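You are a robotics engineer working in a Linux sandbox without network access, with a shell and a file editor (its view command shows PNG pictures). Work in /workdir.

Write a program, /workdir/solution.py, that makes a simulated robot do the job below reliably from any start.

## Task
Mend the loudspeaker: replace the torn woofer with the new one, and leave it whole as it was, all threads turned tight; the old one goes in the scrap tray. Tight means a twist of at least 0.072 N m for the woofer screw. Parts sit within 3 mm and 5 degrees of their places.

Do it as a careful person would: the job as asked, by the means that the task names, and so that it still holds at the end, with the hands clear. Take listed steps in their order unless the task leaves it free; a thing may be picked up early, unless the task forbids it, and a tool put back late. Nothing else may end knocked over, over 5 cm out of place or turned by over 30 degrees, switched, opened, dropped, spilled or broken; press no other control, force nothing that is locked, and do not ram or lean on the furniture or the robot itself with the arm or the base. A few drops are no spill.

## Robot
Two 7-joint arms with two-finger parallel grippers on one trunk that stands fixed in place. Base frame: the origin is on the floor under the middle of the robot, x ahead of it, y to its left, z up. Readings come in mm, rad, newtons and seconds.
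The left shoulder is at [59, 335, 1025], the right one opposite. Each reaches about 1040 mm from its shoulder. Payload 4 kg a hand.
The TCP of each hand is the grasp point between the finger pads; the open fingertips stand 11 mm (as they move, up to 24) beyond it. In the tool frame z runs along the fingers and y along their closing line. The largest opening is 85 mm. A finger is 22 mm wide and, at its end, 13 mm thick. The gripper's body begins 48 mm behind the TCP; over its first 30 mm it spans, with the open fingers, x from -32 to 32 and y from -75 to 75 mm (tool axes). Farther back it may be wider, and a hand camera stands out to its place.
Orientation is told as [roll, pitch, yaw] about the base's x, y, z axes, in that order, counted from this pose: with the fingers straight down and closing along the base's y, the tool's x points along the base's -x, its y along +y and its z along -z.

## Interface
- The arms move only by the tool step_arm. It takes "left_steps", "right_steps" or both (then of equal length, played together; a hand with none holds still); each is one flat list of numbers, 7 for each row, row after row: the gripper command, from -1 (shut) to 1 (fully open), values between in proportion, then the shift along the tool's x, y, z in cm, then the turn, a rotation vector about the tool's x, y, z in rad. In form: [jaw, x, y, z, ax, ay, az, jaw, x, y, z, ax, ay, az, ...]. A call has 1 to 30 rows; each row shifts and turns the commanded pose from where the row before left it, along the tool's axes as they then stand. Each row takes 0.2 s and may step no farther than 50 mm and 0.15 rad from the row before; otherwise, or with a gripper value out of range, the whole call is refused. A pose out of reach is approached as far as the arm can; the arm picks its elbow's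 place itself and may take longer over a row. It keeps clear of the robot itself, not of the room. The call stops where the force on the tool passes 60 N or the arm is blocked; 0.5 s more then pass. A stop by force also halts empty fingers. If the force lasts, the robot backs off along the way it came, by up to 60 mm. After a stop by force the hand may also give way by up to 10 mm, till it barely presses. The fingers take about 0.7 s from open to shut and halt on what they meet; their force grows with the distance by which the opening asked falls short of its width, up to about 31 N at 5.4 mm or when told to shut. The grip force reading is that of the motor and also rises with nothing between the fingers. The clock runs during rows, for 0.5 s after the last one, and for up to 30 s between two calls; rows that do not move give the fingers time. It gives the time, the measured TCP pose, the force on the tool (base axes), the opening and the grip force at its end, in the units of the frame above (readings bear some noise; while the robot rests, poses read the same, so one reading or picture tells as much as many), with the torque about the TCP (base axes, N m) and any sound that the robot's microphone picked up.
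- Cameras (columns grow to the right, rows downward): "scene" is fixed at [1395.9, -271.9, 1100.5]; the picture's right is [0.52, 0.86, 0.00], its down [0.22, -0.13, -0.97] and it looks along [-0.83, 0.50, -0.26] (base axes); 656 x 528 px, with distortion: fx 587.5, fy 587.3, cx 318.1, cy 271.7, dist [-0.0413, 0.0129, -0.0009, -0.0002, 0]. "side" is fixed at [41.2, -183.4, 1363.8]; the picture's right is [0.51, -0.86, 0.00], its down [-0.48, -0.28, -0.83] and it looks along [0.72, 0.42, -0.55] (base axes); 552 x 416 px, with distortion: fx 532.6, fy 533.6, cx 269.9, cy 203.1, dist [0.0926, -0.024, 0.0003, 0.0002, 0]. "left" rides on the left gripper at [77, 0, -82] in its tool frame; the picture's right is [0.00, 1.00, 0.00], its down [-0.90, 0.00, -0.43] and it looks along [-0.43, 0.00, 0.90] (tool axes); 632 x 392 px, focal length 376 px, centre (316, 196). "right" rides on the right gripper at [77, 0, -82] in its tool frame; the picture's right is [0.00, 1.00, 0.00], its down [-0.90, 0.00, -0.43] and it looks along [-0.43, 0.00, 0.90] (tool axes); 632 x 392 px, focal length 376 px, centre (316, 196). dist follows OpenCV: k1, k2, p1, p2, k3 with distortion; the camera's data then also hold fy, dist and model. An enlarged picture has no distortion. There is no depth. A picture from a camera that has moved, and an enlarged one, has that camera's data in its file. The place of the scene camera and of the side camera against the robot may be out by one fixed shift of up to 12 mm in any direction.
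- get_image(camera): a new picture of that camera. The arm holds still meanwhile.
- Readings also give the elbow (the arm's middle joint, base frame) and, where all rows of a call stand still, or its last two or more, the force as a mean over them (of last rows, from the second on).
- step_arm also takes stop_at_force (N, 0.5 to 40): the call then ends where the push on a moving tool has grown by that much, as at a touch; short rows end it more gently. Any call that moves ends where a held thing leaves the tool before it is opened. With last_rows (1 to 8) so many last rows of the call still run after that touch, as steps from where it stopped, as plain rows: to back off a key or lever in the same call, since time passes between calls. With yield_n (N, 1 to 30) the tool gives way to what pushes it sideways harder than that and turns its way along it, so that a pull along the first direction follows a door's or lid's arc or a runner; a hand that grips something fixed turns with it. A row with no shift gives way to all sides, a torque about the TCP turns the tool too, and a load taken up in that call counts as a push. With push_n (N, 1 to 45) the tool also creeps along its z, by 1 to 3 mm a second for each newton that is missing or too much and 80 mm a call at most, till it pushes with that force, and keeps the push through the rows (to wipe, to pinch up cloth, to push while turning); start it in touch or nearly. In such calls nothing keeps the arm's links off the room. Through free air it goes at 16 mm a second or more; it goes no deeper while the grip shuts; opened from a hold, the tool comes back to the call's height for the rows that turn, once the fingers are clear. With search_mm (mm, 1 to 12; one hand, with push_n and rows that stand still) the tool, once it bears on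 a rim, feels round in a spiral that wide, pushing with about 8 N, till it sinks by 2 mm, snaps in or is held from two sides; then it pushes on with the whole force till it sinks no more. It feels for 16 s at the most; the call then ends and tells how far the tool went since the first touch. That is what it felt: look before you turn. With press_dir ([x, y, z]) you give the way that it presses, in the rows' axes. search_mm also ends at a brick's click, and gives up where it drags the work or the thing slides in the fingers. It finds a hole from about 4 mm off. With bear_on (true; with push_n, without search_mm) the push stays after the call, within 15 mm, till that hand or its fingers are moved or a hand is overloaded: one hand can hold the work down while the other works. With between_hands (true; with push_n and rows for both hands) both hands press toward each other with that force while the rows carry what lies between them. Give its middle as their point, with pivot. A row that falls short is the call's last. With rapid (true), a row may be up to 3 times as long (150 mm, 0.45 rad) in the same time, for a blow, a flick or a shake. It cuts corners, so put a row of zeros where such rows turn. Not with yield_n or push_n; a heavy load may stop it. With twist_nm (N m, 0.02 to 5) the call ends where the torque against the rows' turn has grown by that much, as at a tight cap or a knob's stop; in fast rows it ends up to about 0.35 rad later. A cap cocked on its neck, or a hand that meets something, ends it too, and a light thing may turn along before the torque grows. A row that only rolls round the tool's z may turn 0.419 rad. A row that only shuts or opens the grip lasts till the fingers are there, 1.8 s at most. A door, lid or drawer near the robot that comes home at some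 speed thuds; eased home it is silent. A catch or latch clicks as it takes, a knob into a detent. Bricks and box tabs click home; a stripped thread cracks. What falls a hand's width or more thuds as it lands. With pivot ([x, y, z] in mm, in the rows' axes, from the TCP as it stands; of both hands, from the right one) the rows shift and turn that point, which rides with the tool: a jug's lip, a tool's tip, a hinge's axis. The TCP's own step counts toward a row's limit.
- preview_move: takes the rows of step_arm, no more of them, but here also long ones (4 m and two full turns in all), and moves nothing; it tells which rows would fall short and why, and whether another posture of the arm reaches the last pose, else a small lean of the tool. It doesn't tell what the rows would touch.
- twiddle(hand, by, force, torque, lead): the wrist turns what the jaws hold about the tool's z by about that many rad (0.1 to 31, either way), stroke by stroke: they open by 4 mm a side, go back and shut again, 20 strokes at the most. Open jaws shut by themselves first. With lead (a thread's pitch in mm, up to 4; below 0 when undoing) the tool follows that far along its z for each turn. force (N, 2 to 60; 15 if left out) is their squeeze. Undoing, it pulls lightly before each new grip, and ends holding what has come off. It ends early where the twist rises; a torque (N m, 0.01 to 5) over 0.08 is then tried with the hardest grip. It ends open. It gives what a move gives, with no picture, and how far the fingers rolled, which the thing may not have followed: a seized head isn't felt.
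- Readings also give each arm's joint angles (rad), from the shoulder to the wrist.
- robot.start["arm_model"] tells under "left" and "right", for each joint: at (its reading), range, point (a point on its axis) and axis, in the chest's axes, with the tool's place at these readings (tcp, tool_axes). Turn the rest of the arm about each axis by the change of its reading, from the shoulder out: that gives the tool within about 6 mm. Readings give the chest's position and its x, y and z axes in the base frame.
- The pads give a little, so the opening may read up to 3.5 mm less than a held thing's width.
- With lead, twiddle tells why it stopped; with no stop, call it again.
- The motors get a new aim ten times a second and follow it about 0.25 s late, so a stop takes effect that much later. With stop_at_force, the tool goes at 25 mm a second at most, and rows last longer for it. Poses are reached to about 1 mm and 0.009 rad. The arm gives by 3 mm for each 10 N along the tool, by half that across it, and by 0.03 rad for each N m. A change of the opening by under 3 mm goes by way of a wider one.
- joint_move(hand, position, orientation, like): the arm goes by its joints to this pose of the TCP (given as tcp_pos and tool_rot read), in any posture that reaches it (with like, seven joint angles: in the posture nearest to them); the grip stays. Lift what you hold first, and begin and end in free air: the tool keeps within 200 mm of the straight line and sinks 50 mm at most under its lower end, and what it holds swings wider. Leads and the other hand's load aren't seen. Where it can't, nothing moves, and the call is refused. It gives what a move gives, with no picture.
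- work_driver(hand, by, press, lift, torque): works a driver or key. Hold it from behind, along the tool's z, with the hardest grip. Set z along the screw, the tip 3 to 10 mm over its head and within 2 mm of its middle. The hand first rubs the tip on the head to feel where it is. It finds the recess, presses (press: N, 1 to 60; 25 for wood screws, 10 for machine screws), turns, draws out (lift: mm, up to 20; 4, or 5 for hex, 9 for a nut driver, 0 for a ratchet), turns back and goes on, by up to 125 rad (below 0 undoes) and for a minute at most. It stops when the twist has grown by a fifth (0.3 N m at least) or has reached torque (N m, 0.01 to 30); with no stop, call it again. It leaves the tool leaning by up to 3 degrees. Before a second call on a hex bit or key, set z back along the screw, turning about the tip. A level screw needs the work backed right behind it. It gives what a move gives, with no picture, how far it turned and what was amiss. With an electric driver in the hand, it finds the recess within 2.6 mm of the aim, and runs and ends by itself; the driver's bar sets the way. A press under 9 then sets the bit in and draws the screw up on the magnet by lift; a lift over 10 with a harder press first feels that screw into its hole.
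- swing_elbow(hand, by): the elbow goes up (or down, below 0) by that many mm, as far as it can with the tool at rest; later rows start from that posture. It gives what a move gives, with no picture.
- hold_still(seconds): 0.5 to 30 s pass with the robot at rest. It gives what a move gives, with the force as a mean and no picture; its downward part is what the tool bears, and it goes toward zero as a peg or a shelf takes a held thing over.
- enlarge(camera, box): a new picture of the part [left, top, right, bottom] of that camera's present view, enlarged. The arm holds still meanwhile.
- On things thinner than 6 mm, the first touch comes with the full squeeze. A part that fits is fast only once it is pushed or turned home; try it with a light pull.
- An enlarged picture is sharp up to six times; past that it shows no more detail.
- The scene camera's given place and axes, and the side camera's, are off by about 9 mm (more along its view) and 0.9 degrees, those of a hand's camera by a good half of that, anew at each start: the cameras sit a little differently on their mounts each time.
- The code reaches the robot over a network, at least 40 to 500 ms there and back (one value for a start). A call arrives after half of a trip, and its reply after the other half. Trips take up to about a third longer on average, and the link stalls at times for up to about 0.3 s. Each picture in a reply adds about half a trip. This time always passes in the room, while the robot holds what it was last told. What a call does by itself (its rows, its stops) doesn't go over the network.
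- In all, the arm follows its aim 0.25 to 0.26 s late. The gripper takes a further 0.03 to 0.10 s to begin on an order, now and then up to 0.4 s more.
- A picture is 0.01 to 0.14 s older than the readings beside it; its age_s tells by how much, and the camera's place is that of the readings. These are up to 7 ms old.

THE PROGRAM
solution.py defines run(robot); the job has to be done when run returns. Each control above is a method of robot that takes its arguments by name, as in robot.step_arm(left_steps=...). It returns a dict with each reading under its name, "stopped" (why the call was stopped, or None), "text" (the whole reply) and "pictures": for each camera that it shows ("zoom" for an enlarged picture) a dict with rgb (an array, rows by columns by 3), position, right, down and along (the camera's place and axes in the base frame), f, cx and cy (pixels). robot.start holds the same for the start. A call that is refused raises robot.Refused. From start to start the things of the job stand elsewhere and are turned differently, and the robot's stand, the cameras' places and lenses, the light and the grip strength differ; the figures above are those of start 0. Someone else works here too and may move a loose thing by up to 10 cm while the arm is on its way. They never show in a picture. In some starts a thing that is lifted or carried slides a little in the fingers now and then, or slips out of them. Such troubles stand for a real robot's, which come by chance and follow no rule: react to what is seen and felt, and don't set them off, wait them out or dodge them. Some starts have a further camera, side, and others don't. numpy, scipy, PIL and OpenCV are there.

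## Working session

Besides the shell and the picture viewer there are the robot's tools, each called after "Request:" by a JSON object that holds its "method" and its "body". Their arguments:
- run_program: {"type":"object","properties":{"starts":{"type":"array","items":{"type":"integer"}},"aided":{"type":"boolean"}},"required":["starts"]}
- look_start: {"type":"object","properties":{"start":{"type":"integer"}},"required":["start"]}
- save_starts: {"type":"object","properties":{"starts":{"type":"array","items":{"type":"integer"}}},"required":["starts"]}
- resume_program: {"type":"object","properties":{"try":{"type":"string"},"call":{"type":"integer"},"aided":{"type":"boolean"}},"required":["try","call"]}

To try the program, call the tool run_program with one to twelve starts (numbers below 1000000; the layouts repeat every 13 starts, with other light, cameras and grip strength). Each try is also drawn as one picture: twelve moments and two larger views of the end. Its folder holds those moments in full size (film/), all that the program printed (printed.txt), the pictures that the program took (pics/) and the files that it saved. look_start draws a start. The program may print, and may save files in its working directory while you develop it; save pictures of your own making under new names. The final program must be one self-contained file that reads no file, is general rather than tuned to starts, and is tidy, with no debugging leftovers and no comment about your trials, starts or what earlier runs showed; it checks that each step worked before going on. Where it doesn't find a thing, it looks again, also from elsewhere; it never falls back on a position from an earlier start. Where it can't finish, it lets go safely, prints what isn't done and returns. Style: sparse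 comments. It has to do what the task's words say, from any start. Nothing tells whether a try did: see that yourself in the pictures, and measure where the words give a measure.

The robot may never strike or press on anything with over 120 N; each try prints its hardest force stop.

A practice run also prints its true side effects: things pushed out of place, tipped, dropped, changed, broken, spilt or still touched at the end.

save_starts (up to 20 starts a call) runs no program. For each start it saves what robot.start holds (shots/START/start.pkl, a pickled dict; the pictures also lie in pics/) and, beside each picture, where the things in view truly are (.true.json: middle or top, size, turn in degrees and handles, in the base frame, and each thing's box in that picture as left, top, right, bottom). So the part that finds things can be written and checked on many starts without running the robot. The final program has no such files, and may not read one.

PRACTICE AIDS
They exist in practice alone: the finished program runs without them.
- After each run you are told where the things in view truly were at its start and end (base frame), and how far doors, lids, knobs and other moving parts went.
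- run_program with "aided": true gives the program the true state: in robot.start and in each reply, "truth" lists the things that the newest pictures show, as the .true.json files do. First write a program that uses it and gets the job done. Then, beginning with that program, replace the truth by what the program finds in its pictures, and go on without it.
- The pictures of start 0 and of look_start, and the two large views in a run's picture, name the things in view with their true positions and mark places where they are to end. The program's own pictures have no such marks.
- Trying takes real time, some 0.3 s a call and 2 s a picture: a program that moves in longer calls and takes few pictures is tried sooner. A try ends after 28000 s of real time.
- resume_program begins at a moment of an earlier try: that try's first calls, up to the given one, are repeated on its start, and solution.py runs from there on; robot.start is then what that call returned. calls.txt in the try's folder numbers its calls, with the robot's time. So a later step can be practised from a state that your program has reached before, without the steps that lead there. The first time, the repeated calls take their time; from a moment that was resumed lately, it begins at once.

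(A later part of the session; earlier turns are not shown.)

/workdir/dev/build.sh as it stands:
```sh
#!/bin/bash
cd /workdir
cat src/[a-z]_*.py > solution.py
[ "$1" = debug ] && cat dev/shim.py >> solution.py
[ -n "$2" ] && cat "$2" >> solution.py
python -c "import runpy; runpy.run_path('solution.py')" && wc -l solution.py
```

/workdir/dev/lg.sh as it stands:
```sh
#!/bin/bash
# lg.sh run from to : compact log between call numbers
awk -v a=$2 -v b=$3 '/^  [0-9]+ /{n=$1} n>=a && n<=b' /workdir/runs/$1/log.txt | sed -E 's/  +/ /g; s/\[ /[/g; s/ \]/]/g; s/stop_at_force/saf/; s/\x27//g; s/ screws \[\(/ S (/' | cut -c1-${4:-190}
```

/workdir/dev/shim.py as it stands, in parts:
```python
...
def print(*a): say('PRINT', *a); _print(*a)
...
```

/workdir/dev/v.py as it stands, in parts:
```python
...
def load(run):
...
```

```bash
cd /workdir && ls shots | head -3; ls shots/5000/pics; python - <<'E'
import json,glob
f=sorted(glob.glob('/workdir/shots/5000/pics/*scene*.true.json'))[0]
d=json.load(open(f))
for t in (d if isinstance(d,list) else d.get('things',d)): print(t)
E
ls view | head -40
```

```text
0
1
10
000_left.json
000_left.png
000_left.true.json
000_right.json
000_right.png
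000_right.true.json
000_scene.json
000_scene.png
000_scene.true.json
000_side.json
000_side.png
000_side.true.json
{'name': 'spare loudspeaker', 'centre': [634.0, 77.0, 806.0], 'size': [150.0, 230.0, 133.0], 'yaw': -10.0, 'tilt': 0, 'foot_top_z': [740.0, 873.0], 'box': [186, 223, 376, 376]}
{'name': 'new woofer', 'centre': [408.0, 4.0, 773.0], 'size': [98.0, 98.0, 67.0], 'yaw': 174.0, 'tilt': 0, 'foot_top_z': [740.0, 807.0], 'box': [357, 374, 440, 459]}
{'name': 'woofer screw', 'centre': [583.0, 6.0, 867.0], 'size': [9.0, 9.0, 16.0], 'yaw': -10.0, 'tilt': 0, 'foot_top_z': [859.0, 875.0], 'box': [341, 304, 347, 311]}
{'name': 'woofer screw', 'centre': [596.0, 82.0, 867.0], 'size': [9.0, 9.0, 16.0], 'yaw': -10.0, 'tilt': 0, 'foot_top_z': [859.0, 875.0], 'box': [287, 322, 294, 328]}
{'name': 'woofer screw', 'centre': [660.0, -8.0, 867.0], 'size': [9.0, 9.0, 16.0], 'yaw': -10.0, 'tilt': 0, 'foot_top_z': [859.0, 875.0], 'box': [323, 251, 329, 257]}
{'name': 'woofer screw', 'centre': [673.0, 69.0, 867.0], 'size': [9.0, 9.0, 16.0], 'yaw': -10.0, 'tilt': 0, 'foot_top_z': [859.0, 875.0], 'box': [270, 268, 276, 275]}
{'name': 'torn woofer', 'centre': [628.0, 37.0, 853.0], 'size': [98.0, 98.0, 67.0], 'yaw': -10.0, 'tilt': 0, 'foot_top_z': [820.0, 887.0], 'box': [266, 247, 351, 333]}
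{'name': 'scrap tray', 'top': [835.0, 25.0, 744.0], 'size': [164.0, 164.0], 'yaw': 0.0}
{'name': 'electric cross screwdriver', 'centre': [376.0, 206.0, 899.0], 'size': [42.0, 42.0, 134.0], 'yaw': 26.0, 'tilt': 0, 'foot_top_z': [832.0, 966.0], 'box': [258, 493, 305, 547]}
{'name': 'cross screwdriver', 'centre': [451.0, 242.0, 841.0], 'size': [32.0, 28.0, 190.0], 'yaw': 26.0, 'tilt': 1, 'foot_top_z': [746.0, 936.0], 'box': [219, 463, 247, 497]}
{'name': 'way bar (green end pushed in: it drives in; red: o', 'centre': [374.0, 210.0, 848.0], 'moves': 'slides', 'axis': [0.44, -0.9, 0.01], 'now': -5.0, 'shut_open': [-5.0, 5.0]}
{'name': 'electric cross screwdriver shaft', 'centre': [376.0, 205.0, 795.0], 'moves': 'turns', 'axis': [0.0, 0.01, 1.0], 'pivot': [376.0, 205.0, 746.0], 'now': -0.0, 'shut_open': [0.0, 360.0]}
{'name': 'tool block', 'centre': [414.0, 224.0, 775.0], 'size': [190.0, 70.0, 70.0], 'yaw': 26.0, 'tilt': 0, 'foot_top_z': [740.0, 810.0], 'box': [196, 422, 332, 535]}
a.png
b.png
m_left0.png
m_left1.png
m_right0.png
m_right1.png
m_scene0.png
m_scene1.png
m_side0.png
m_side1.png
```

```bash
cd /workdir && ls runs | head -12; for d in runs/00[1-3]*; do echo $d $(ls $d/pics | wc -l) $(ls $d/pics | grep png | head -12 | tr '\n' ' '); done
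```

```text
002_start0
003_start0
004_start0
005_start0
006_start0
007_start0
008_start0
009_start10
010_start10
010_start3
010_start5
011_start0
runs/002_start0 0
runs/003_start0 0ls: cannot access 'runs/002_start0/pics': No such file or directory
ls: cannot access 'runs/002_start0/pics': No such file or directory
ls: cannot access 'runs/003_start0/pics': No such file or directory
ls: cannot access 'runs/003_start0/pics': No such file or directory
```

```bash
cd /workdir && ls -la pics | head -30; ls runs/002_start0 runs/003_start0 runs/004_start0 | head -60
```

```text
total 8
drwxr-xr-x  2 agent agent 4096 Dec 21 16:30 .
drwxr-xr-x 19 agent agent 4096 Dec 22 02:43 ..
runs/002_start0:
calls.txt
film.png
printed.txt
solution.py

runs/003_start0:
calls.txt
film.png
printed.txt
solution.py

runs/004_start0:
calls.txt
film.png
printed.txt
solution.py
```

```bash
cd /workdir && cp solution.py dev/keep_solution.py && cat > solution.py <<'E'
import cv2, numpy as np
def run(robot):
    for cam in ('side', 'scene'):
        if cam not in robot.start['pictures']: continue
        t = [t for t in robot.get_image(camera=cam)['truth'] if t['name'] == 'leaflet']
        print(cam, t)
        if t and 'box' in t[0]:
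            l, tp, r, b = t[0]['box']
            for k, box in enumerate([[l, tp, r, b], [l, tp, (l + r) // 2 + 10, b], [(l + r) // 2 - 10, tp, r, b]]):
                z = robot.enlarge(camera=cam, box=[int(v) for v in box])['pictures']['zoom']['rgb']
                cv2.imwrite(f'leaf_{cam}{k}.png', np.array(z)[..., ::-1])
E
cat start0/pics/000_scene.json | head -c 600
```

```text
{"position": [1395.9, -271.9, 1100.5], "right": [0.5152, 0.8571, 0.0], "down": [0.2231, -0.1341, -0.9655], "along": [-0.8275, 0.4974, -0.2603], "f": 587.5, "cx": 318.1, "cy": 271.7, "fy": 587.3, "dist": [-0.0413, 0.0129, -0.0009, -0.0002, 0], "model": "radial", "age_s": 0.131}
```

View /workdir/start0/pics/000_side.png

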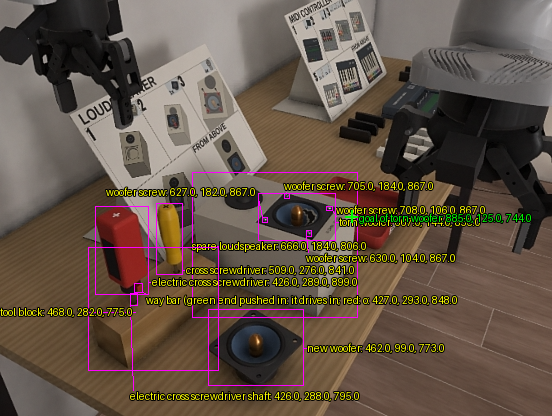

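```bash
cd /workdir && cat > solution.py <<'E'
import cv2, numpy as np
def run(robot):
    for k, (cam, box) in enumerate([('scene', [410, 130, 656, 420]), ('side', [60, 40, 280, 220]), ('side', [195, 300, 315, 400]), ('side', [240, 175, 360, 260])]):
        if cam not in robot.start['pictures']: continue
        z = robot.enlarge(camera=cam, box=box)['pictures']['zoom']['rgb']
        cv2.imwrite(f'leaf{k}.png', np.array(z)[..., ::-1])
E
```

```text
(no output)
```

Request:
{"method": "run_program", "body": {"starts": [0,194], "aided": true}}

```text
start 0: the program ran to its end; ended at 1 s after 4 calls; force stops 0; side effects: none; picture: runs/063_start0/film.png
truly, at the start (base frame, mm): spare loudspeaker middle [666.0, 184.0, 806.0], turned 2.0 degrees; new woofer middle [462.0, 99.0, 773.0], turned -99.0 degrees; woofer screw middle [630.0, 104.0, 867.0], turned 2.0 degrees; woofer screw middle [627.0, 182.0, 867.0], turned 2.0 degrees; woofer screw middle [708.0, 106.0, 867.0], turned 2.0 degrees; woofer screw middle [705.0, 184.0, 867.0], turned 2.0 degrees; torn woofer middle [667.0, 144.0, 853.0], turned 2.0 degrees; scrap tray top [885.0, 125.0, 744.0], turned 0.0 degrees; electric cross screwdriver middle [426.0, 289.0, 899.0], turned -8.0 degrees; cross screwdriver middle [509.0, 276.0, 841.0], turned -8.0 degrees; way bar (green end pushed in: it drives in; red: o middle [427.0, 293.0, 848.0], slid to -5.0 (shut -5.0, open 5.0); electric cross screwdriver shaft middle [426.0, 288.0, 795.0], turned to -0.0 degrees (shut 0.0, open 360.0); tool block middle [468.0, 282.0, 775.0], turned -8.0 degrees
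truly, at the end (base frame, mm): spare loudspeaker middle [666.0, 184.0, 806.0], turned 2.0 degrees; new woofer middle [462.0, 99.0, 773.0], turned -99.0 degrees; woofer screw middle [630.0, 104.0, 867.0], turned 2.0 degrees; woofer screw middle [627.0, 182.0, 867.0], turned 2.0 degrees; woofer screw middle [708.0, 106.0, 867.0], turned 2.0 degrees; woofer screw middle [705.0, 184.0, 867.0], turned 2.0 degrees; torn woofer middle [667.0, 144.0, 853.0], turned 2.0 degrees; scrap tray top [885.0, 125.0, 744.0], turned 0.0 degrees; electric cross screwdriver middle [426.0, 289.0, 899.0], turned -8.0 degrees; cross screwdriver middle [509.0, 276.0, 841.0], turned -8.0 degrees; way bar (green end pushed in: it drives in; red: o middle [427.0, 293.0, 848.0], slid to -5.0 (shut -5.0, open 5.0); electric cross screwdriver shaft middle [426.0, 288.0, 795.0], turned to -0.0 degrees (shut 0.0, open 360.0); tool block middle [468.0, 282.0, 775.0], turned -8.0 degrees
truly, parts that move: way bar (green end pushed in: it drives in; red: o slides from -5 (shut) to 5 (open) mm: -5 at the start, -5 to -5 on the way, -5 at the end; electric cross screwdriver shaft turns from 0 (shut) to 360 (open) degrees: -0 at the start, -0 to -0 on the way, -0 at the end

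start 194: the program ran to its end; ended at 1 s after 4 calls; force stops 0; side effects: none; picture: runs/063_start194/film.png
truly, at the start (base frame, mm): spare loudspeaker middle [646.0, 226.0, 806.0], turned -5.0 degrees; new woofer middle [409.0, 104.0, 773.0], turned -173.0 degrees; woofer screw middle [600.0, 150.0, 867.0], turned -5.0 degrees; woofer screw middle [607.0, 228.0, 867.0], turned -5.0 degrees; woofer screw middle [677.0, 143.0, 867.0], turned -5.0 degrees; woofer screw middle [684.0, 221.0, 867.0], turned -5.0 degrees; torn woofer middle [642.0, 186.0, 853.0], turned -5.0 degrees; scrap tray top [835.0, 125.0, 744.0], turned 0.0 degrees; electric cross screwdriver middle [353.0, 263.0, 899.0], turned 15.0 degrees; cross screwdriver middle [434.0, 284.0, 841.0], turned 15.0 degrees; way bar (green end pushed in: it drives in; red: o middle [352.0, 268.0, 848.0], slid to -5.0 (shut -5.0, open 5.0); electric cross screwdriver shaft middle [353.0, 262.0, 795.0], turned to -0.0 degrees (shut 0.0, open 360.0); tool block middle [394.0, 273.0, 775.0], turned 15.0 degrees
truly, at the end (base frame, mm): spare loudspeaker middle [646.0, 226.0, 806.0], turned -5.0 degrees; new woofer middle [409.0, 104.0, 773.0], turned -173.0 degrees; woofer screw middle [600.0, 150.0, 867.0], turned -5.0 degrees; woofer screw middle [607.0, 228.0, 867.0], turned -5.0 degrees; woofer screw middle [677.0, 143.0, 867.0], turned -5.0 degrees; woofer screw middle [684.0, 221.0, 867.0], turned -5.0 degrees; torn woofer middle [642.0, 186.0, 853.0], turned -5.0 degrees; scrap tray top [835.0, 125.0, 744.0], turned 0.0 degrees; electric cross screwdriver middle [353.0, 263.0, 899.0], turned 15.0 degrees; cross screwdriver middle [434.0, 284.0, 841.0], turned 15.0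 degrees; way bar (green end pushed in: it drives in; red: o middle [352.0, 268.0, 848.0], slid to -5.0 (shut -5.0, open 5.0); electric cross screwdriver shaft middle [353.0, 262.0, 795.0], turned to -0.0 degrees (shut 0.0, open 360.0); tool block middle [394.0, 273.0, 775.0], turned 15.0 degrees
truly, parts that move: way bar (green end pushed in: it drives in; red: o slides from -5 (shut) to 5 (open) mm: -5 at the start, -5 to -5 on the way, -5 at the end; electric cross screwdriver shaft turns from 0 (shut) to 360 (open) degrees: -0 at the start, -0 to -0 on the way, -0 at the end
```

```bash
cd /workdir && cp dev/keep_solution.py solution.py && python - <<'E'
import cv2,numpy as np,glob
fs=['runs/063_start194/leaf0.png','runs/063_start0/leaf1.png','runs/063_start0/leaf2.png','runs/063_start0/leaf3.png']
ims=[cv2.imread(f) for f in fs]
print([i.shape for i in ims])
def fit(i,h,w):
    k=min(h/i.shape[0],w/i.shape[1]); i=cv2.resize(i,None,fx=k,fy=k); o=np.zeros((h,w,3),np.uint8); o[:i.shape[0],:i.shape[1]]=i[:h,:w]; return o
cv2.imwrite('view/a.png',np.vstack([np.hstack([fit(ims[0],640,640),fit(ims[1],640,640)]),np.hstack([fit(ims[2],400,640),fit(ims[3],400,640)])]))
E
```

```text
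[(527, 656, 3), (417, 552, 3), (417, 552, 3), (417, 552, 3)]
```

View /workdir/view/a.png

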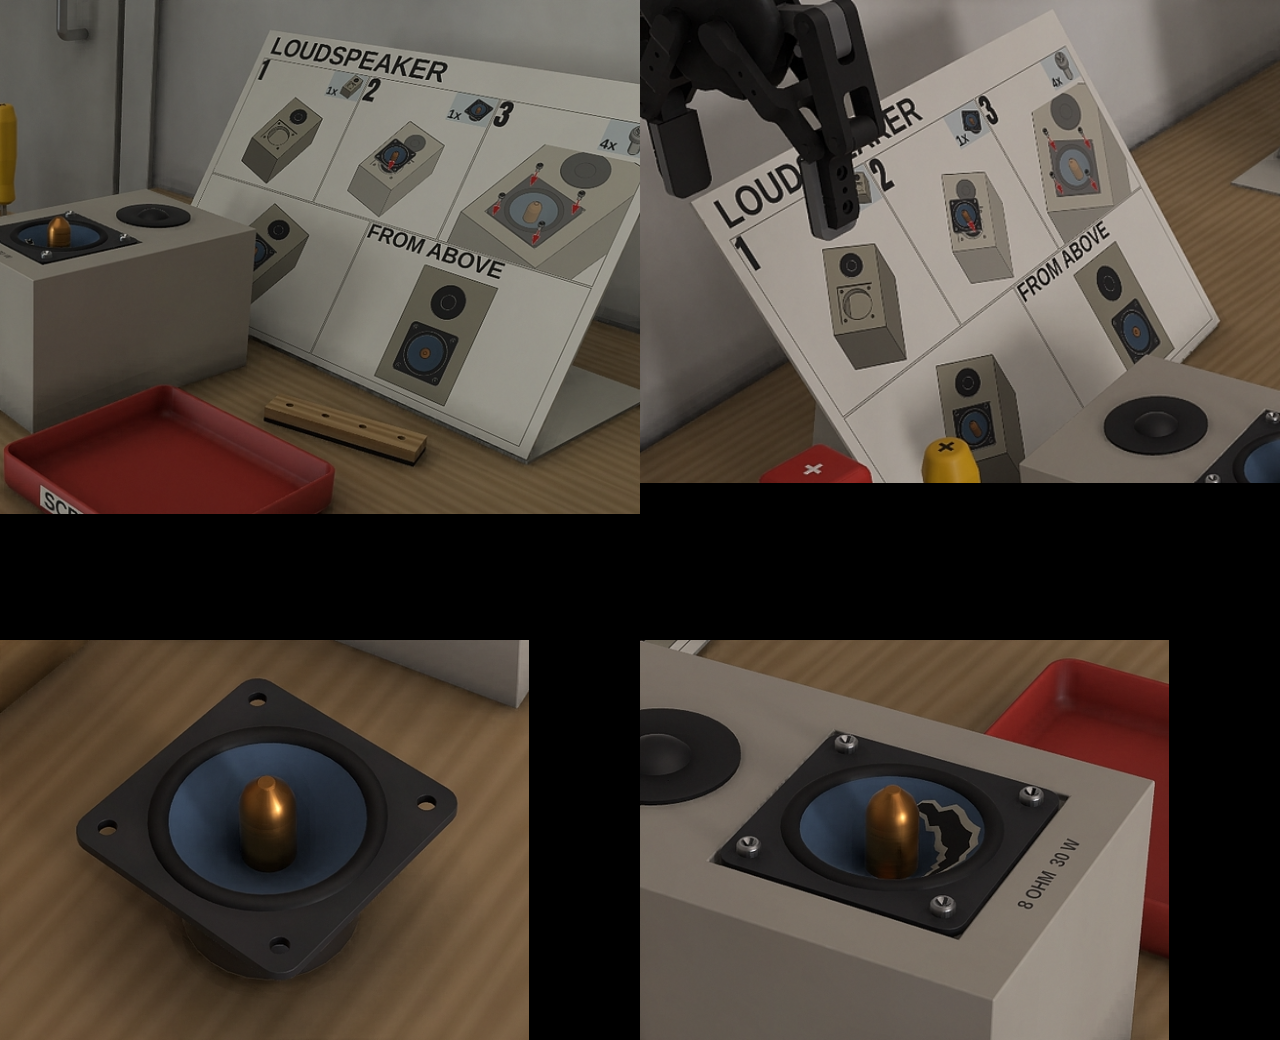

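```bash
cd /workdir && dev/build.sh debug && cmp solution.py dev/keep_solution.py && echo same
```

```text
1374 solution.py
same
```

Request:
{"method": "run_program", "body": {"starts": [220,221,222,223,224,225,226,227,228,229,230,231]}}

```text
start 220: the program ran to its end; ended at 765 s after 389 calls; force stops 0; side effects: none; picture: runs/064_start220/film.png
truly, at the start (base frame, mm): spare loudspeaker middle [646.0, 226.0, 806.0], turned -5.0 degrees; new woofer middle [409.0, 104.0, 773.0], turned -173.0 degrees; woofer screw middle [600.0, 150.0, 867.0], turned -5.0 degrees; woofer screw middle [607.0, 228.0, 867.0], turned -5.0 degrees; woofer screw middle [677.0, 143.0, 867.0], turned -5.0 degrees; woofer screw middle [684.0, 221.0, 867.0], turned -5.0 degrees; torn woofer middle [642.0, 186.0, 853.0], turned -5.0 degrees; scrap tray top [835.0, 125.0, 744.0], turned 0.0 degrees; electric cross screwdriver middle [353.0, 263.0, 899.0], turned 15.0 degrees; cross screwdriver middle [434.0, 284.0, 841.0], turned 15.0 degrees; way bar (green end pushed in: it drives in; red: o middle [352.0, 268.0, 848.0], slid to -5.0 (shut -5.0, open 5.0); electric cross screwdriver shaft middle [353.0, 262.0, 795.0], turned to -0.0 degrees (shut 0.0, open 360.0); tool block middle [394.0, 273.0, 775.0], turned 15.0 degrees; leaflet middle [770.0, 472.0, 873.0], turned -3.0 degrees
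truly, at the end (base frame, mm): spare loudspeaker middle [645.0, 226.0, 806.0], turned -6.0 degrees; new woofer middle [641.0, 186.0, 853.0], turned 175.0 degrees; woofer screw middle [598.0, 151.0, 867.0], turned 179.0 degrees; woofer screw middle [606.0, 229.0, 867.0], turned -55.0 degrees; woofer screw middle [676.0, 144.0, 867.0], turned 30.0 degrees; woofer screw middle [683.0, 221.0, 867.0], turned -57.0 degrees; torn woofer middle [818.0, 129.0, 777.0], turned -5.0 degrees; scrap tray top [835.0, 125.0, 744.0], turned 0.0 degrees; electric cross screwdriver middle [354.0, 262.0, 899.0], turned 17.0 degrees; way bar (green end pushed in: it drives in; red: o middle [353.0, 267.0, 848.0], slid to -5.0 (shut -5.0, open 5.0); cross screwdriver middle [434.0, 285.0, 841.0], turned 15.0 degrees; electric cross screwdriver shaft middle [354.0, 262.0, 795.0], turned to 8448.2 degrees (shut 0.0, open 360.0); tool block middle [394.0, 273.0, 775.0], turned 15.0 degrees
truly, parts that move: way bar (green end pushed in: it drives in; red: o slides from -5 (shut) to 5 (open) mm: -5 at the start, -5 to 5 on the way, -5 at the end; electric cross screwdriver shaft turns from 0 (shut) to 360 (open) degrees: -0 at the start, -0.2 to 17481.4 on the way, 8448.2 at the end
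done: the new woofer is in, its screws are tight and the torn one is in the scrap tray

start 221: the program ran to its end; ended at 722 s after 376 calls; force stops 0; side effects: none; picture: runs/064_start221/film.png
truly, at the start (base frame, mm): spare loudspeaker middle [666.0, 184.0, 806.0], turned 2.0 degrees; new woofer middle [462.0, 99.0, 773.0], turned -99.0 degrees; woofer screw middle [630.0, 104.0, 867.0], turned 2.0 degrees; woofer screw middle [627.0, 182.0, 867.0], turned 2.0 degrees; woofer screw middle [708.0, 106.0, 867.0], turned 2.0 degrees; woofer screw middle [705.0, 184.0, 867.0], turned 2.0 degrees; torn woofer middle [667.0, 144.0, 853.0], turned 2.0 degrees; scrap tray top [885.0, 125.0, 744.0], turned 0.0 degrees; electric cross screwdriver middle [426.0, 289.0, 899.0], turned -8.0 degrees; cross screwdriver middle [509.0, 276.0, 841.0], turned -8.0 degrees; way bar (green end pushed in: it drives in; red: o middle [427.0, 293.0, 848.0], slid to -5.0 (shut -5.0, open 5.0); tool block middle [468.0, 282.0, 775.0], turned -8.0 degrees; leaflet middle [777.0, 476.0, 873.0], turned 5.0 degrees
truly, at the end (base frame, mm): spare loudspeaker middle [666.0, 183.0, 806.0], turned 2.0 degrees; new woofer middle [667.0, 143.0, 853.0], turned -89.0 degrees; woofer screw middle [629.0, 103.0, 867.0], turned 6.0 degrees; woofer screw middle [707.0, 106.0, 867.0], turned 5.0 degrees; woofer screw middle [705.0, 184.0, 867.0], turned 174.0 degrees; torn woofer middle [868.0, 129.0, 777.0], turned 4.0 degrees; scrap tray top [885.0, 125.0, 744.0], turned 0.0 degrees; electric cross screwdriver middle [427.0, 289.0, 899.0], turned -6.0 degrees; way bar (green end pushed in: it drives in; red: o middle [427.0, 293.0, 848.0], slid to -5.0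 (shut -5.0, open 5.0); cross screwdriver middle [512.0, 276.0, 841.0], turned -8.0 degrees; electric cross screwdriver shaft middle [427.0, 288.0, 795.0], turned to 8639.8 degrees (shut 0.0, open 360.0); tool block middle [468.0, 282.0, 775.0], turned -8.0 degrees
truly, parts that move: way bar (green end pushed in: it drives in; red: o slides from -5 (shut) to 5 (open) mm: -5 at the start, -5 to 5 on the way, -5 at the end; electric cross screwdriver shaft turns from 0 (shut) to 360 (open) degrees: -0 at the start, -0 to 17715.4 on the way, 8639.8 at the end
done: the new woofer is in, its screws are tight and the torn one is in the scrap tray

start 222: the program ran to its end; ended at 726 s after 436 calls; force stops 0; side effects: none; picture: runs/064_start222/film.png
truly, at the start (base frame, mm): spare loudspeaker middle [634.0, 93.0, 806.0], turned 2.0 degrees; new woofer middle [437.0, -4.0, 773.0], turned 90.0 degrees; woofer screw middle [597.0, 13.0, 867.0], turned 2.0 degrees; woofer screw middle [595.0, 91.0, 867.0], turned 2.0 degrees; woofer screw middle [675.0, 15.0, 867.0], turned 2.0 degrees; woofer screw middle [673.0, 93.0, 867.0], turned 2.0 degrees; torn woofer middle [635.0, 53.0, 853.0], turned 2.0 degrees; scrap tray top [835.0, 25.0, 744.0], turned 0.0 degrees; electric cross screwdriver middle [362.0, 232.0, 899.0], turned 5.0 degrees; cross screwdriver middle [445.0, 238.0, 841.0], turned 5.0 degrees; way bar (green end pushed in: it drives in; red: o middle [361.0, 237.0, 848.0], slid to -5.0 (shut -5.0, open 5.0); electric cross screwdriver shaft middle [362.0, 231.0, 795.0], turned to -0.0 degrees (shut 0.0, open 360.0); tool block middle [404.0, 235.0, 775.0], turned 5.0 degrees
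truly, at the end (base frame, mm): spare loudspeaker middle [632.0, 93.0, 806.0], turned 1.0 degrees; new woofer middle [633.0, 53.0, 853.0], turned 92.0 degrees; woofer screw middle [595.0, 13.0, 867.0], turned 48.0 degrees; woofer screw middle [593.0, 91.0, 867.0], turned 106.0 degrees; woofer screw middle [673.0, 15.0, 867.0], turned 78.0 degrees; woofer screw middle [671.0, 93.0, 867.0], turned -101.0 degrees; torn woofer middle [818.0, 32.0, 777.0], turned 5.0 degrees; scrap tray top [835.0, 25.0, 744.0], turned 0.0 degrees; electric cross screwdriver middle [365.0, 232.0, 899.0], turned 6.0 degrees; way bar (green end pushed in: it drives in; red: o middle [363.0, 236.0, 848.0], slid to -5.0 (shut -5.0, open 5.0); cross screwdriver middle [445.0, 239.0, 841.0], turned 5.0 degrees; electric cross screwdriver shaft middle [362.0, 231.0, 795.0], turned to 7250.3 degrees (shut 0.0, open 360.0); tool block middle [405.0, 235.0, 775.0], turned 5.0 degrees
truly, parts that move: way bar (green end pushed in: it drives in; red: o slides from -5 (shut) to 5 (open) mm: -5 at the start, -5 to 5 on the way, -5 at the end; electric cross screwdriver shaft turns from 0 (shut) to 360 (open) degrees: -0 at the start, -0 to 16343.6 on the way, 7250.3 at the end
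done: the new woofer is in, its screws are tight and the torn one is in the scrap tray

start 223: the program ran to its end; ended at 635 s after 400 calls; force stops 0; side effects: none; picture: runs/064_start223/film.png
truly, at the start (base frame, mm): spare loudspeaker middle [627.0, 62.0, 806.0], turned 3.0 degrees; new woofer middle [450.0, 13.0, 773.0], turned 150.0 degrees; woofer screw middle [593.0, -19.0, 867.0], turned 3.0 degrees; woofer screw middle [589.0, 58.0, 867.0], turned 3.0 degrees; woofer screw middle [671.0, -15.0, 867.0], turned 3.0 degrees; woofer screw middle [666.0, 63.0, 867.0], turned 3.0 degrees; torn woofer middle [630.0, 22.0, 853.0], turned 3.0 degrees; scrap tray top [835.0, 25.0, 744.0], turned 0.0 degrees; cross screwdriver middle [423.0, 211.0, 841.0], turned 34.0 degrees; electric cross screwdriver middle [353.0, 166.0, 899.0], turned 34.0 degrees; way bar (green end pushed in: it drives in; red: o middle [350.0, 169.0, 848.0], slid to -5.0 (shut -5.0, open 5.0); electric cross screwdriver shaft middle [353.0, 165.0, 795.0], turned to -0.0 degrees (shut 0.0, open 360.0); tool block middle [388.0, 188.0, 775.0], turned 34.0 degrees
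truly, at the end (base frame, mm): spare loudspeaker middle [626.0, 62.0, 806.0], turned 3.0 degrees; new woofer middle [629.0, 22.0, 853.0], turned -178.0 degrees; woofer screw middle [591.0, -19.0, 867.0], turned -92.0 degrees; woofer screw middle [588.0, 59.0, 867.0], turned -8.0 degrees; woofer screw middle [669.0, -15.0, 867.0], turned -28.0 degrees; woofer screw middle [665.0, 63.0, 867.0], turned -143.0 degrees; torn woofer middle [818.0, 30.0, 777.0], turned 10.0 degrees; scrap tray top [835.0, 25.0, 744.0], turned 0.0 degrees; electric cross screwdriver middle [353.0, 169.0, 899.0], turned 34.0 degrees; way bar (green end pushed in: it drives in; red: o middle [350.0, 173.0, 848.0], slid to -5.0 (shut -5.0, open 5.0); cross screwdriver middle [422.0, 214.0, 841.0], turned 33.0 degrees; electric cross screwdriver shaft middle [352.0, 168.0, 795.0], turned to 6752.9 degrees (shut 0.0, open 360.0); tool block middle [388.0, 191.0, 775.0], turned 33.0 degrees
truly, parts that move: way bar (green end pushed in: it drives in; red: o slides from -5 (shut) to 5 (open) mm: -5 at the start, -5 to 5 on the way, -5 at the end; electric cross screwdriver shaft turns from 0 (shut) to 360 (open) degrees: -0 at the start, -0 to 16001.7 on the way, 6752.9 at the end
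done: the new woofer is in, its screws are tight and the torn one is in the scrap tray

start 224: the program ran to its end; ended at 640 s after 388 calls; force stops 0; side effects: none; picture: runs/064_start224/film.png
truly, at the start (base frame, mm): spare loudspeaker middle [682.0, 142.0, 806.0], turned 0.0 degrees; new woofer middle [503.0, 65.0, 773.0], turned -152.0 degrees; woofer screw middle [643.0, 63.0, 867.0], turned 0.0 degrees; woofer screw middle [643.0, 141.0, 867.0], turned 0.0 degrees; woofer screw middle [721.0, 63.0, 867.0], turned 0.0 degrees; woofer screw middle [721.0, 141.0, 867.0], turned 0.0 degrees; torn woofer middle [682.0, 102.0, 853.0], turned 0.0 degrees; scrap tray top [885.0, 75.0, 744.0], turned 0.0 degrees; electric cross screwdriver middle [439.0, 231.0, 899.0], turned 22.0 degrees; cross screwdriver middle [517.0, 261.0, 841.0], turned 22.0 degrees; way bar (green end pushed in: it drives in; red: o middle [438.0, 236.0, 848.0], slid to -5.0 (shut -5.0, open 5.0); electric cross screwdriver shaft middle [439.0, 231.0, 795.0], turned to -0.0 degrees (shut 0.0, open 360.0); tool block middle [479.0, 246.0, 775.0], turned 22.0 degrees
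truly, at the end (base frame, mm): spare loudspeaker middle [681.0, 142.0, 806.0], turned 0.0 degrees; new woofer middle [681.0, 102.0, 853.0], turned 180.0 degrees; woofer screw middle [642.0, 63.0, 867.0], turned -110.0 degrees; woofer screw middle [642.0, 141.0, 867.0], turned -6.0 degrees; woofer screw middle [720.0, 63.0, 867.0], turned 146.0 degrees; torn woofer middle [868.0, 80.0, 777.0], turned 2.0 degrees; scrap tray top [885.0, 75.0, 744.0], turned 0.0 degrees; electric cross screwdriver middle [443.0, 231.0, 899.0], turned 24.0 degrees; way bar (green end pushed in: it drives in; red: o middle [439.0, 235.0, 849.0], slid to -5.0 (shut -5.0, open 5.0); cross screwdriver middle [517.0, 261.0, 841.0], turned 22.0 degrees; electric cross screwdriver shaft middle [439.0, 231.0, 795.0], turned to 6815.6 degrees (shut 0.0, open 360.0); tool block middle [479.0, 246.0, 775.0], turned 22.0 degrees
truly, parts that move: way bar (green end pushed in: it drives in; red: o slides from -5 (shut) to 5 (open) mm: -5 at the start, -5 to 5 on the way, -5 at the end; electric cross screwdriver shaft turns from 0 (shut) to 360 (open) degrees: -0 at the start, -0.1 to 15988.8 on the way, 6815.6 at the end
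done: the new woofer is in, its screws are tight and the torn one is in the scrap tray

start 225: the program ran to its end; ended at 646 s after 381 calls; force stops 0; side effects: none; picture: runs/064_start225/film.png
truly, at the start (base frame, mm): spare loudspeaker middle [633.0, 41.0, 806.0], turned -9.0 degrees; new woofer middle [409.0, -37.0, 773.0], turned -136.0 degrees; woofer screw middle [581.0, -30.0, 867.0], turned -9.0 degrees; woofer screw middle [594.0, 47.0, 867.0], turned -9.0 degrees; woofer screw middle [658.0, -43.0, 867.0], turned -9.0 degrees; woofer screw middle [671.0, 34.0, 867.0], turned -9.0 degrees; torn woofer middle [626.0, 2.0, 853.0], turned -9.0 degrees; scrap tray top [835.0, -25.0, 744.0], turned 0.0 degrees; electric cross screwdriver middle [380.0, 166.0, 899.0], turned -2.0 degrees; cross screwdriver middle [463.0, 162.0, 841.0], turned -2.0 degrees; way bar (green end pushed in: it drives in; red: o middle [380.0, 171.0, 848.0], slid to -5.0 (shut -5.0, open 5.0); electric cross screwdriver shaft middle [380.0, 165.0, 795.0], turned to -0.0 degrees (shut 0.0, open 360.0); tool block middle [422.0, 163.0, 775.0], turned -2.0 degrees
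truly, at the end (base frame, mm): spare loudspeaker middle [632.0, 41.0, 806.0], turned -10.0 degrees; new woofer middle [625.0, 3.0, 853.0], turned -100.0 degrees; woofer screw middle [580.0, -30.0, 867.0], turned 109.0 degrees; woofer screw middle [593.0, 47.0, 867.0], turned -172.0 degrees; woofer screw middle [657.0, -43.0, 867.0], turned 67.0 degrees; woofer screw middle [670.0, 34.0, 867.0], turned -3.0 degrees; torn woofer middle [819.0, -18.0, 777.0], turned -5.0 degrees; scrap tray top [835.0, -25.0, 744.0], turned 0.0 degrees; electric cross screwdriver middle [379.0, 165.0, 899.0], turned -1.0 degrees; way bar (green end pushed in: it drives in; red: o middle [379.0, 170.0, 848.0], slid to -5.0 (shut -5.0, open 5.0); cross screwdriver middle [465.0, 161.0, 841.0], turned -2.0 degrees; electric cross screwdriver shaft middle [379.0, 164.0, 795.0], turned to 6955.8 degrees (shut 0.0, open 360.0); tool block middle [422.0, 163.0, 775.0], turned -2.0 degrees
truly, parts that move: way bar (green end pushed in: it drives in; red: o slides from -5 (shut) to 5 (open) mm: -5 at the start, -5 to 5 on the way, -5 at the end; electric cross screwdriver shaft turns from 0 (shut) to 360 (open) degrees: -0 at the start, -0.2 to 16045.8 on the way, 6955.8 at the end
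done: the new woofer is in, its screws are tight and the torn one is in the scrap tray

start 226: the program ran to its end; ended at 713 s after 393 calls; force stops 0; side effects: none; picture: runs/064_start226/film.png
truly, at the start (base frame, mm): spare loudspeaker middle [568.0, -24.0, 806.0], turned -2.0 degrees; new woofer middle [325.0, -67.0, 773.0], turned -56.0 degrees; woofer screw middle [526.0, -102.0, 867.0], turned -2.0 degrees; woofer screw middle [528.0, -24.0, 867.0], turned -2.0 degrees; woofer screw middle [604.0, -105.0, 867.0], turned -2.0 degrees; woofer screw middle [606.0, -27.0, 867.0], turned -2.0 degrees; torn woofer middle [566.0, -64.0, 853.0], turned -2.0 degrees; scrap tray top [785.0, -75.0, 744.0], turned 0.0 degrees; electric cross screwdriver middle [302.0, 128.0, 899.0], turned -22.0 degrees; cross screwdriver middle [379.0, 96.0, 841.0], turned -22.0 degrees; electric cross screwdriver shaft middle [302.0, 128.0, 795.0], turned to -0.0 degrees (shut 0.0, open 360.0); tool block middle [341.0, 112.0, 775.0], turned -22.0 degrees; leaflet middle [692.0, 236.0, 873.0], turned -7.0 degrees
truly, at the end (base frame, mm): spare loudspeaker middle [567.0, -24.0, 806.0], turned -2.0 degrees; new woofer middle [566.0, -64.0, 853.0], turned -92.0 degrees; woofer screw middle [525.0, -101.0, 867.0], turned 40.0 degrees; woofer screw middle [528.0, -23.0, 867.0], turned 79.0 degrees; woofer screw middle [603.0, -104.0, 867.0], turned -70.0 degrees; woofer screw middle [606.0, -27.0, 867.0], turned 6.0 degrees; torn woofer middle [769.0, -67.0, 777.0], turned 7.0 degrees; scrap tray top [785.0, -75.0, 744.0], turned 0.0 degrees; electric cross screwdriver middle [302.0, 126.0, 899.0], turned -22.0 degrees; way bar (green end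 pushed in: it drives in; red: o middle [304.0, 131.0, 849.0], slid to -5.0 (shut -5.0, open 5.0); cross screwdriver middle [379.0, 96.0, 841.0], turned -22.0 degrees; electric cross screwdriver shaft middle [302.0, 127.0, 795.0], turned to 6970.4 degrees (shut 0.0, open 360.0); tool block middle [341.0, 111.0, 775.0], turned -22.0 degrees
truly, parts that move: electric cross screwdriver shaft turns from 0 (shut) to 360 (open) degrees: -0 at the start, -0 to 16305.7 on the way, 6970.4 at the end; way bar (green end pushed in: it drives in; red: o slides from -5 (shut) to 5 (open) mm: -5 at the start, -5 to 5 on the way, -5 at the end
done: the new woofer is in, its screws are tight and the torn one is in the scrap tray

start 227: the program ran to its end; ended at 630 s after 387 calls; force stops 0; side effects: none; picture: runs/064_start227/film.png
truly, at the start (base frame, mm): spare loudspeaker middle [639.0, 80.0, 806.0], turned 0.0 degrees; new woofer middle [441.0, 21.0, 773.0], turned -177.0 degrees; woofer screw middle [600.0, 1.0, 867.0], turned 0.0 degrees; woofer screw middle [600.0, 79.0, 867.0], turned 0.0 degrees; woofer screw middle [678.0, 1.0, 867.0], turned 0.0 degrees; woofer screw middle [678.0, 79.0, 867.0], turned 0.0 degrees; torn woofer middle [639.0, 40.0, 853.0], turned 0.0 degrees; scrap tray top [835.0, 25.0, 744.0], turned 0.0 degrees; electric cross screwdriver middle [379.0, 214.0, 899.0], turned -16.0 degrees; cross screwdriver middle [459.0, 191.0, 841.0], turned -16.0 degrees; way bar (green end pushed in: it drives in; red: o middle [380.0, 219.0, 848.0], slid to -5.0 (shut -5.0, open 5.0); electric cross screwdriver shaft middle [378.0, 214.0, 795.0], turned to -0.0 degrees (shut 0.0, open 360.0); tool block middle [419.0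, 202.0, 775.0], turned -16.0 degrees; leaflet middle [730.0, 419.0, 873.0], turned -9.0 degrees
truly, at the end (base frame, mm): spare loudspeaker middle [639.0, 80.0, 806.0], turned 0.0 degrees; new woofer middle [639.0, 40.0, 853.0], turned -179.0 degrees; woofer screw middle [600.0, 1.0, 867.0], turned 115.0 degrees; woofer screw middle [600.0, 79.0, 867.0], turned 52.0 degrees; woofer screw middle [678.0, 1.0, 867.0], turned -130.0 degrees; woofer screw middle [678.0, 79.0, 867.0], turned 100.0 degrees; torn woofer middle [819.0, 31.0, 777.0], turned 5.0 degrees; scrap tray top [835.0, 25.0, 744.0], turned 0.0 degrees; electric cross screwdriver middle [380.0, 214.0, 899.0], turned -16.0 degrees; way bar (green end pushed in: it drives in; red: o middle [381.0, 219.0, 848.0], slid to -5.0 (shut -5.0, open 5.0); cross screwdriver middle [459.0, 192.0, 841.0], turned -16.0 degrees; electric cross screwdriver shaft middle [379.0, 215.0, 795.0], turned to 6597.2 degrees (shut 0.0, open 360.0); tool block middle [420.0, 202.0, 775.0], turned -16.0 degrees
truly, parts that move: way bar (green end pushed in: it drives in; red: o slides from -5 (shut) to 5 (open) mm: -5 at the start, -5 to 5 on the way, -5 at the end; electric cross screwdriver shaft turns from 0 (shut) to 360 (open) degrees: -0 at the start, -0 to 15788.6 on the way, 6597.2 at the end
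done: the new woofer is in, its screws are tight and the torn one is in the scrap tray

start 228: the program ran to its end; ended at 653 s after 402 calls; force stops 0; side effects: none; picture: runs/064_start228/film.png
truly, at the start (base frame, mm): spare loudspeaker middle [628.0, 111.0, 806.0], turned -5.0 degrees; new woofer middle [397.0, 51.0, 773.0], turned -85.0 degrees; woofer screw middle [583.0, 35.0, 867.0], turned -5.0 degrees; woofer screw middle [589.0, 113.0, 867.0], turned -5.0 degrees; woofer screw middle [660.0, 29.0, 867.0], turned -5.0 degrees; woofer screw middle [667.0, 107.0, 867.0], turned -5.0 degrees; torn woofer middle [625.0, 71.0, 853.0], turned -5.0 degrees; scrap tray top [835.0, 75.0, 744.0], turned 0.0 degrees; electric cross screwdriver middle [362.0, 248.0, 899.0], turned -14.0 degrees; cross screwdriver middle [443.0, 227.0, 841.0], turned -14.0 degrees; way bar (green end pushed in: it drives in; red: o middle [363.0, 252.0, 848.0], slid to -5.0 (shut -5.0, open 5.0); tool block middle [403.0, 237.0, 775.0], turned -14.0 degrees
truly, at the end (base frame, mm): spare loudspeaker middle [627.0, 111.0, 806.0], turned -5.0 degrees; new woofer middle [624.0, 72.0, 853.0], turned -95.0 degrees; woofer screw middle [582.0, 36.0, 867.0], turned 37.0 degrees; woofer screw middle [589.0, 114.0, 867.0], turned -37.0 degrees; woofer screw middle [659.0, 29.0, 867.0], turned -128.0 degrees; woofer screw middle [666.0, 107.0, 867.0], turned -70.0 degrees; torn woofer middle [818.0, 82.0, 777.0], turned -1.0 degrees; scrap tray top [835.0, 75.0, 744.0], turned 0.0 degrees; electric cross screwdriver middle [362.0, 250.0, 899.0], turned -13.0 degrees; way bar (green end pushed in: it drives in; red: o middle [363.0, 254.0, 848.0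], slid to -5.0 (shut -5.0, open 5.0); cross screwdriver middle [443.0, 227.0, 841.0], turned -15.0 degrees; electric cross screwdriver shaft middle [362.0, 248.0, 795.0], turned to 6437.8 degrees (shut 0.0, open 360.0); tool block middle [403.0, 238.0, 775.0], turned -15.0 degrees
truly, parts that move: way bar (green end pushed in: it drives in; red: o slides from -5 (shut) to 5 (open) mm: -5 at the start, -5 to 5 on the way, -5 at the end; electric cross screwdriver shaft turns from 0 (shut) to 360 (open) degrees: -0 at the start, -0.6 to 15892.5 on the way, 6437.8 at the end
done: the new woofer is in, its screws are tight and the torn one is in the scrap tray

start 229: the program ran to its end; ended at 681 s after 382 calls; force stops 0; side effects: none; picture: runs/064_start229/film.png
truly, at the start (base frame, mm): spare loudspeaker middle [634.0, 77.0, 806.0], turned -10.0 degrees; new woofer middle [408.0, 4.0, 773.0], turned 174.0 degrees; woofer screw middle [583.0, 6.0, 867.0], turned -10.0 degrees; woofer screw middle [596.0, 82.0, 867.0], turned -10.0 degrees; woofer screw middle [660.0, -8.0, 867.0], turned -10.0 degrees; woofer screw middle [673.0, 69.0, 867.0], turned -10.0 degrees; torn woofer middle [628.0, 37.0, 853.0], turned -10.0 degrees; scrap tray top [835.0, 25.0, 744.0], turned 0.0 degrees; electric cross screwdriver middle [376.0, 206.0, 899.0], turned 26.0 degrees; cross screwdriver middle [451.0, 242.0, 841.0], turned 26.0 degrees; way bar (green end pushed in: it drives in; red: o middle [374.0, 210.0, 848.0], slid to -5.0 (shut -5.0, open 5.0); electric cross screwdriver shaft middle [376.0, 205.0, 795.0], turned to -0.0 degrees (shut 0.0, open 360.0); tool block middle [414.0, 224.0, 775.0], turned 26.0 degrees
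truly, at the end (base frame, mm): spare loudspeaker middle [634.0, 77.0, 806.0], turned -10.0 degrees; new woofer middle [627.0, 37.0, 853.0], turned 169.0 degrees; woofer screw middle [582.0, 6.0, 867.0], turned -153.0 degrees; woofer screw middle [595.0, 83.0, 867.0], turned 42.0 degrees; woofer screw middle [658.0, -8.0, 867.0], turned -11.0 degrees; woofer screw middle [672.0, 69.0, 867.0], turned 61.0 degrees; torn woofer middle [818.0, 30.0, 777.0], turned -4.0 degrees; scrap tray top [835.0, 25.0, 744.0], turned 0.0 degrees; electric cross screwdriver middle [377.0, 207.0, 899.0], turned 26.0 degrees; way bar (green end pushed in: it drives in; red: o middle [374.0, 211.0, 848.0], slid to -5.0 (shut -5.0, open 5.0); cross screwdriver middle [451.0, 242.0, 841.0], turned 26.0 degrees; electric cross screwdriver shaft middle [376.0, 205.0, 795.0], turned to 7139.2 degrees (shut 0.0, open 360.0); tool block middle [414.0, 224.0, 775.0], turned 26.0 degrees
truly, parts that move: way bar (green end pushed in: it drives in; red: o slides from -5 (shut) to 5 (open) mm: -5 at the start, -5 to 5 on the way, -5 at the end; electric cross screwdriver shaft turns from 0 (shut) to 360 (open) degrees: -0 at the start, -0 to 16209.7 on the way, 7139.2 at the end
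done: the new woofer is in, its screws are tight and the torn one is in the scrap tray

start 230: the program ran to its end; ended at 739 s after 413 calls; force stops 0; side effects: speaker tools power on the floor; picture: runs/064_start230/film.png
truly, at the start (base frame, mm): spare loudspeaker middle [640.0, 227.0, 806.0], turned -5.0 degrees; new woofer middle [401.0, 87.0, 773.0], turned 69.0 degrees; woofer screw middle [594.0, 151.0, 867.0], turned -5.0 degrees; woofer screw middle [601.0, 229.0, 867.0], turned -5.0 degrees; woofer screw middle [672.0, 144.0, 867.0], turned -5.0 degrees; woofer screw middle [679.0, 222.0, 867.0], turned -5.0 degrees; torn woofer middle [637.0, 187.0, 853.0], turned -5.0 degrees; scrap tray top [835.0, 125.0, 744.0], turned 0.0 degrees; cross screwdriver middle [429.0, 204.0, 841.0], turned -1.0 degrees; electric cross screwdriver middle [346.0, 206.0, 899.0], turned -1.0 degrees; way bar (green end pushed in: it drives in; red: o middle [345.0, 211.0, 848.0], slid to -5.0 (shut -5.0, open 5.0); electric cross screwdriver shaft middle [345.0, 205.0, 795.0], turned to -0.0 degrees (shut 0.0, open 360.0); tool block middle [388.0, 204.0, 775.0], turned -1.0 degrees; leaflet middle [672.0, 508.0, 873.0], turned 11.0 degrees
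truly, at the end (base frame, mm): spare loudspeaker middle [639.0, 227.0, 806.0], turned -6.0 degrees; new woofer middle [635.0, 187.0, 853.0], turned 85.0 degrees; woofer screw middle [592.0, 152.0, 867.0], turned 173.0 degrees; woofer screw middle [600.0, 230.0, 867.0], turned 132.0 degrees; woofer screw middle [670.0, 144.0, 867.0], turned -80.0 degrees; woofer screw middle [678.0, 222.0, 867.0], turned 150.0 degrees; torn woofer middle [818.0, 130.0, 777.0], turned -4.0 degrees; scrap tray top [835.0, 125.0, 744.0], turned 0.0 degrees; cross screwdriver middle [429.0, 203.0, 841.0], turned -1.0 degrees
truly, parts that move: way bar (green end pushed in: it drives in; red: o slides from -5 (shut) to 5 (open) mm: -5 at the start, -5 to 5 on the way, 5 at the end; electric cross screwdriver shaft turns from 0 (shut) to 360 (open) degrees: -0 at the start, -0 to 16356.8 on the way, 7184.2 at the end
stopped: the electric driver is nowhere to be seen. Not done: put back driver

start 231: the program ran to its end; ended at 330 s after 213 calls; force stops 0; side effects: none; picture: runs/064_start231/film.png
truly, at the start (base frame, mm): spare loudspeaker middle [634.0, 25.0, 806.0], turned 10.0 degrees; new woofer middle [376.0, -28.0, 773.0], turned -70.0 degrees; woofer screw middle [610.0, -60.0, 867.0], turned 10.0 degrees; woofer screw middle [596.0, 17.0, 867.0], turned 10.0 degrees; woofer screw middle [687.0, -46.0, 867.0], turned 10.0 degrees; woofer screw middle [673.0, 31.0, 867.0], turned 10.0 degrees; torn woofer middle [641.0, -15.0, 853.0], turned 10.0 degrees; scrap tray top [835.0, -25.0, 744.0], turned 0.0 degrees; electric cross screwdriver middle [379.0, 178.0, 899.0], turned -16.0 degrees; cross screwdriver middle [459.0, 155.0,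 841.0], turned -16.0 degrees; way bar (green end pushed in: it drives in; red: o middle [380.0, 183.0, 848.0], slid to -5.0 (shut -5.0, open 5.0); electric cross screwdriver shaft middle [379.0, 178.0, 795.0], turned to -0.0 degrees (shut 0.0, open 360.0); tool block middle [419.0, 166.0, 775.0], turned -16.0 degrees
truly, at the end (base frame, mm): spare loudspeaker middle [634.0, 25.0, 806.0], turned 10.0 degrees; new woofer middle [376.0, -28.0, 773.0], turned -70.0 degrees; woofer screw middle [610.0, -60.0, 872.0], turned -72.0 degrees; woofer screw middle [595.0, 19.0, 873.0], turned 123.0 degrees; woofer screw middle [687.0, -46.0, 872.0], turned -71.0 degrees; woofer screw middle [673.0, 31.0, 872.0], turned 13.0 degrees; torn woofer middle [642.0, -15.0, 853.0], turned 11.0 degrees; scrap tray top [835.0, -25.0, 744.0], turned 0.0 degrees; cross screwdriver middle [459.0, 155.0, 841.0], turned -16.0 degrees; electric cross screwdriver middle [381.0, 177.0, 899.0], turned -15.0 degrees; way bar (green end pushed in: it drives in; red: o middle [381.0, 182.0, 848.0], slid to -5.0 (shut -5.0, open 5.0); leaflet middle [760.0, 357.0, 873.0], turned -4.0 degrees; tool block middle [419.0, 166.0, 775.0], turned -16.0 degrees; electric cross screwdriver shaft middle [379.0, 178.0, 795.0], turned to 17296.9 degrees (shut 0.0, open 360.0); screw stand middle [811.0, 141.0, 746.0], turned 19.0 degrees; scrap tray middle [835.0, -25.0, 755.0], turned 0.0 degrees
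truly, parts that move: way bar (green end pushed in: it drives in; red: o slides from -5 (shut) to 5 (open) mm: -5 at the start, -5 to -5 on the way, -5 at the end; electric cross screwdriver shaft turns from 0 (shut) to 360 (open) degrees: -0 at the start, -0 to 17297 on the way, 17296.9 at the end
stopped: a fallen screw is nowhere to be seen. Not done: take out screws, scrap old woofer, fit new woofer, put in screws, tighten screws, put back driver
```

```bash
cd /workdir && grep -nE "thud|left the tool" runs/064_start230/log.txt | cut -c1-60; dev/lg.sh 064_start230 386 402 260 | grep -vE "put miss" | sed -E 's/ j [0-9. -]+//' | head -50
```

```text
625:  391 704 dock_driver l 30  [ 368.6   85.6 1079.7] F [-0
 386 684 tighten/seat_bit l 7 {push_n: 3} [593.3 150.4 1078.5] F [-0.7 0.1 1.8] Tz -0.01 w 41.9
# tip [0.08 -0.05 7.31]
 387 687 tighten l 8 {push_n: 12} [592.4 150.6 1076.8] F [-1. 0.5 8.] Tz 0.05 w 41.9
# tip [-0.06 0.27 5.61]
 388 692 tighten l 30 {push_n: 10, twist_nm: 0.13} [593.2 150.6 1072.6] F [0.3 0.3 -0.3] Tz 0.06 w 41.9!! [TWIST stopped in row 26 ]
# tip [1.4 0.43 1.41]
 389 694 tighten l 10 {push_n: 4, twist_nm: 0.13} [593.2 150.7 1072.5] F [0.3 -0.8 -1.6] Tz 0.17 w 41.9!! [TWIST stopped in row 5 (]
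# tip [1.05 0.44 1.31]
 390 696 tighten/draw_bit l 7 [593.5 150.5 1101.5] F [0.1 0.5 -2.8] Tz 0.01 w 41.9
 391 704 dock_driver l 30 [368.6 85.6 1079.7] F [-0.3 -1.2 -0.6] Tz -0.04 w 0.0!! [heard: thud, thud, thud, thud, stopped in row 30 (left hand): the held thing left the tool; the commanded pose is now the measured one]
 392 706 take_driver l 7 [344. 204. 994.5] F [-1.1 -0.4 -0.1] Tz -0.02 w 70.2
 393 get_image take_driver
# free DRIVER [349.07 208.69 747.64] sup 0.00
 394 708 take_driver l 4 [344.3 203.6 993.8] F [0. 1.2 -0.3] Tz 0.0 w 70.2
 395 get_image take_driver
# free DRIVER [346.82 216.19 745.19] sup 0.00
 396 715 take_driver/find_driver/scan l 27 [404.3 192.3 1177.5] F [-1.2 -1.1 0.1] Tz 0.01 w 70.2
 397 get_image take_driver/find_driver/scan
 398 718 take_driver/find_driver/scan l 7 [382.3 35.4 1178.9] F [-0.3 -0.3 -0.7] Tz 0.0 w 70.2
 399 get_image take_driver/find_driver/scan
 400 720 take_driver/find_driver/scan l 7 [294.4 140.4 1176.5] F [-0.3 -0.1 0.3] Tz -0.03 w 70.2
 401 get_image take_driver/find_driver/scan
 402 723 take_driver/find_driver/scan l 9 [497.8 171. 1179.3] F [-1.1 0.1 0.2] Tz 0.04 w 70.2
```

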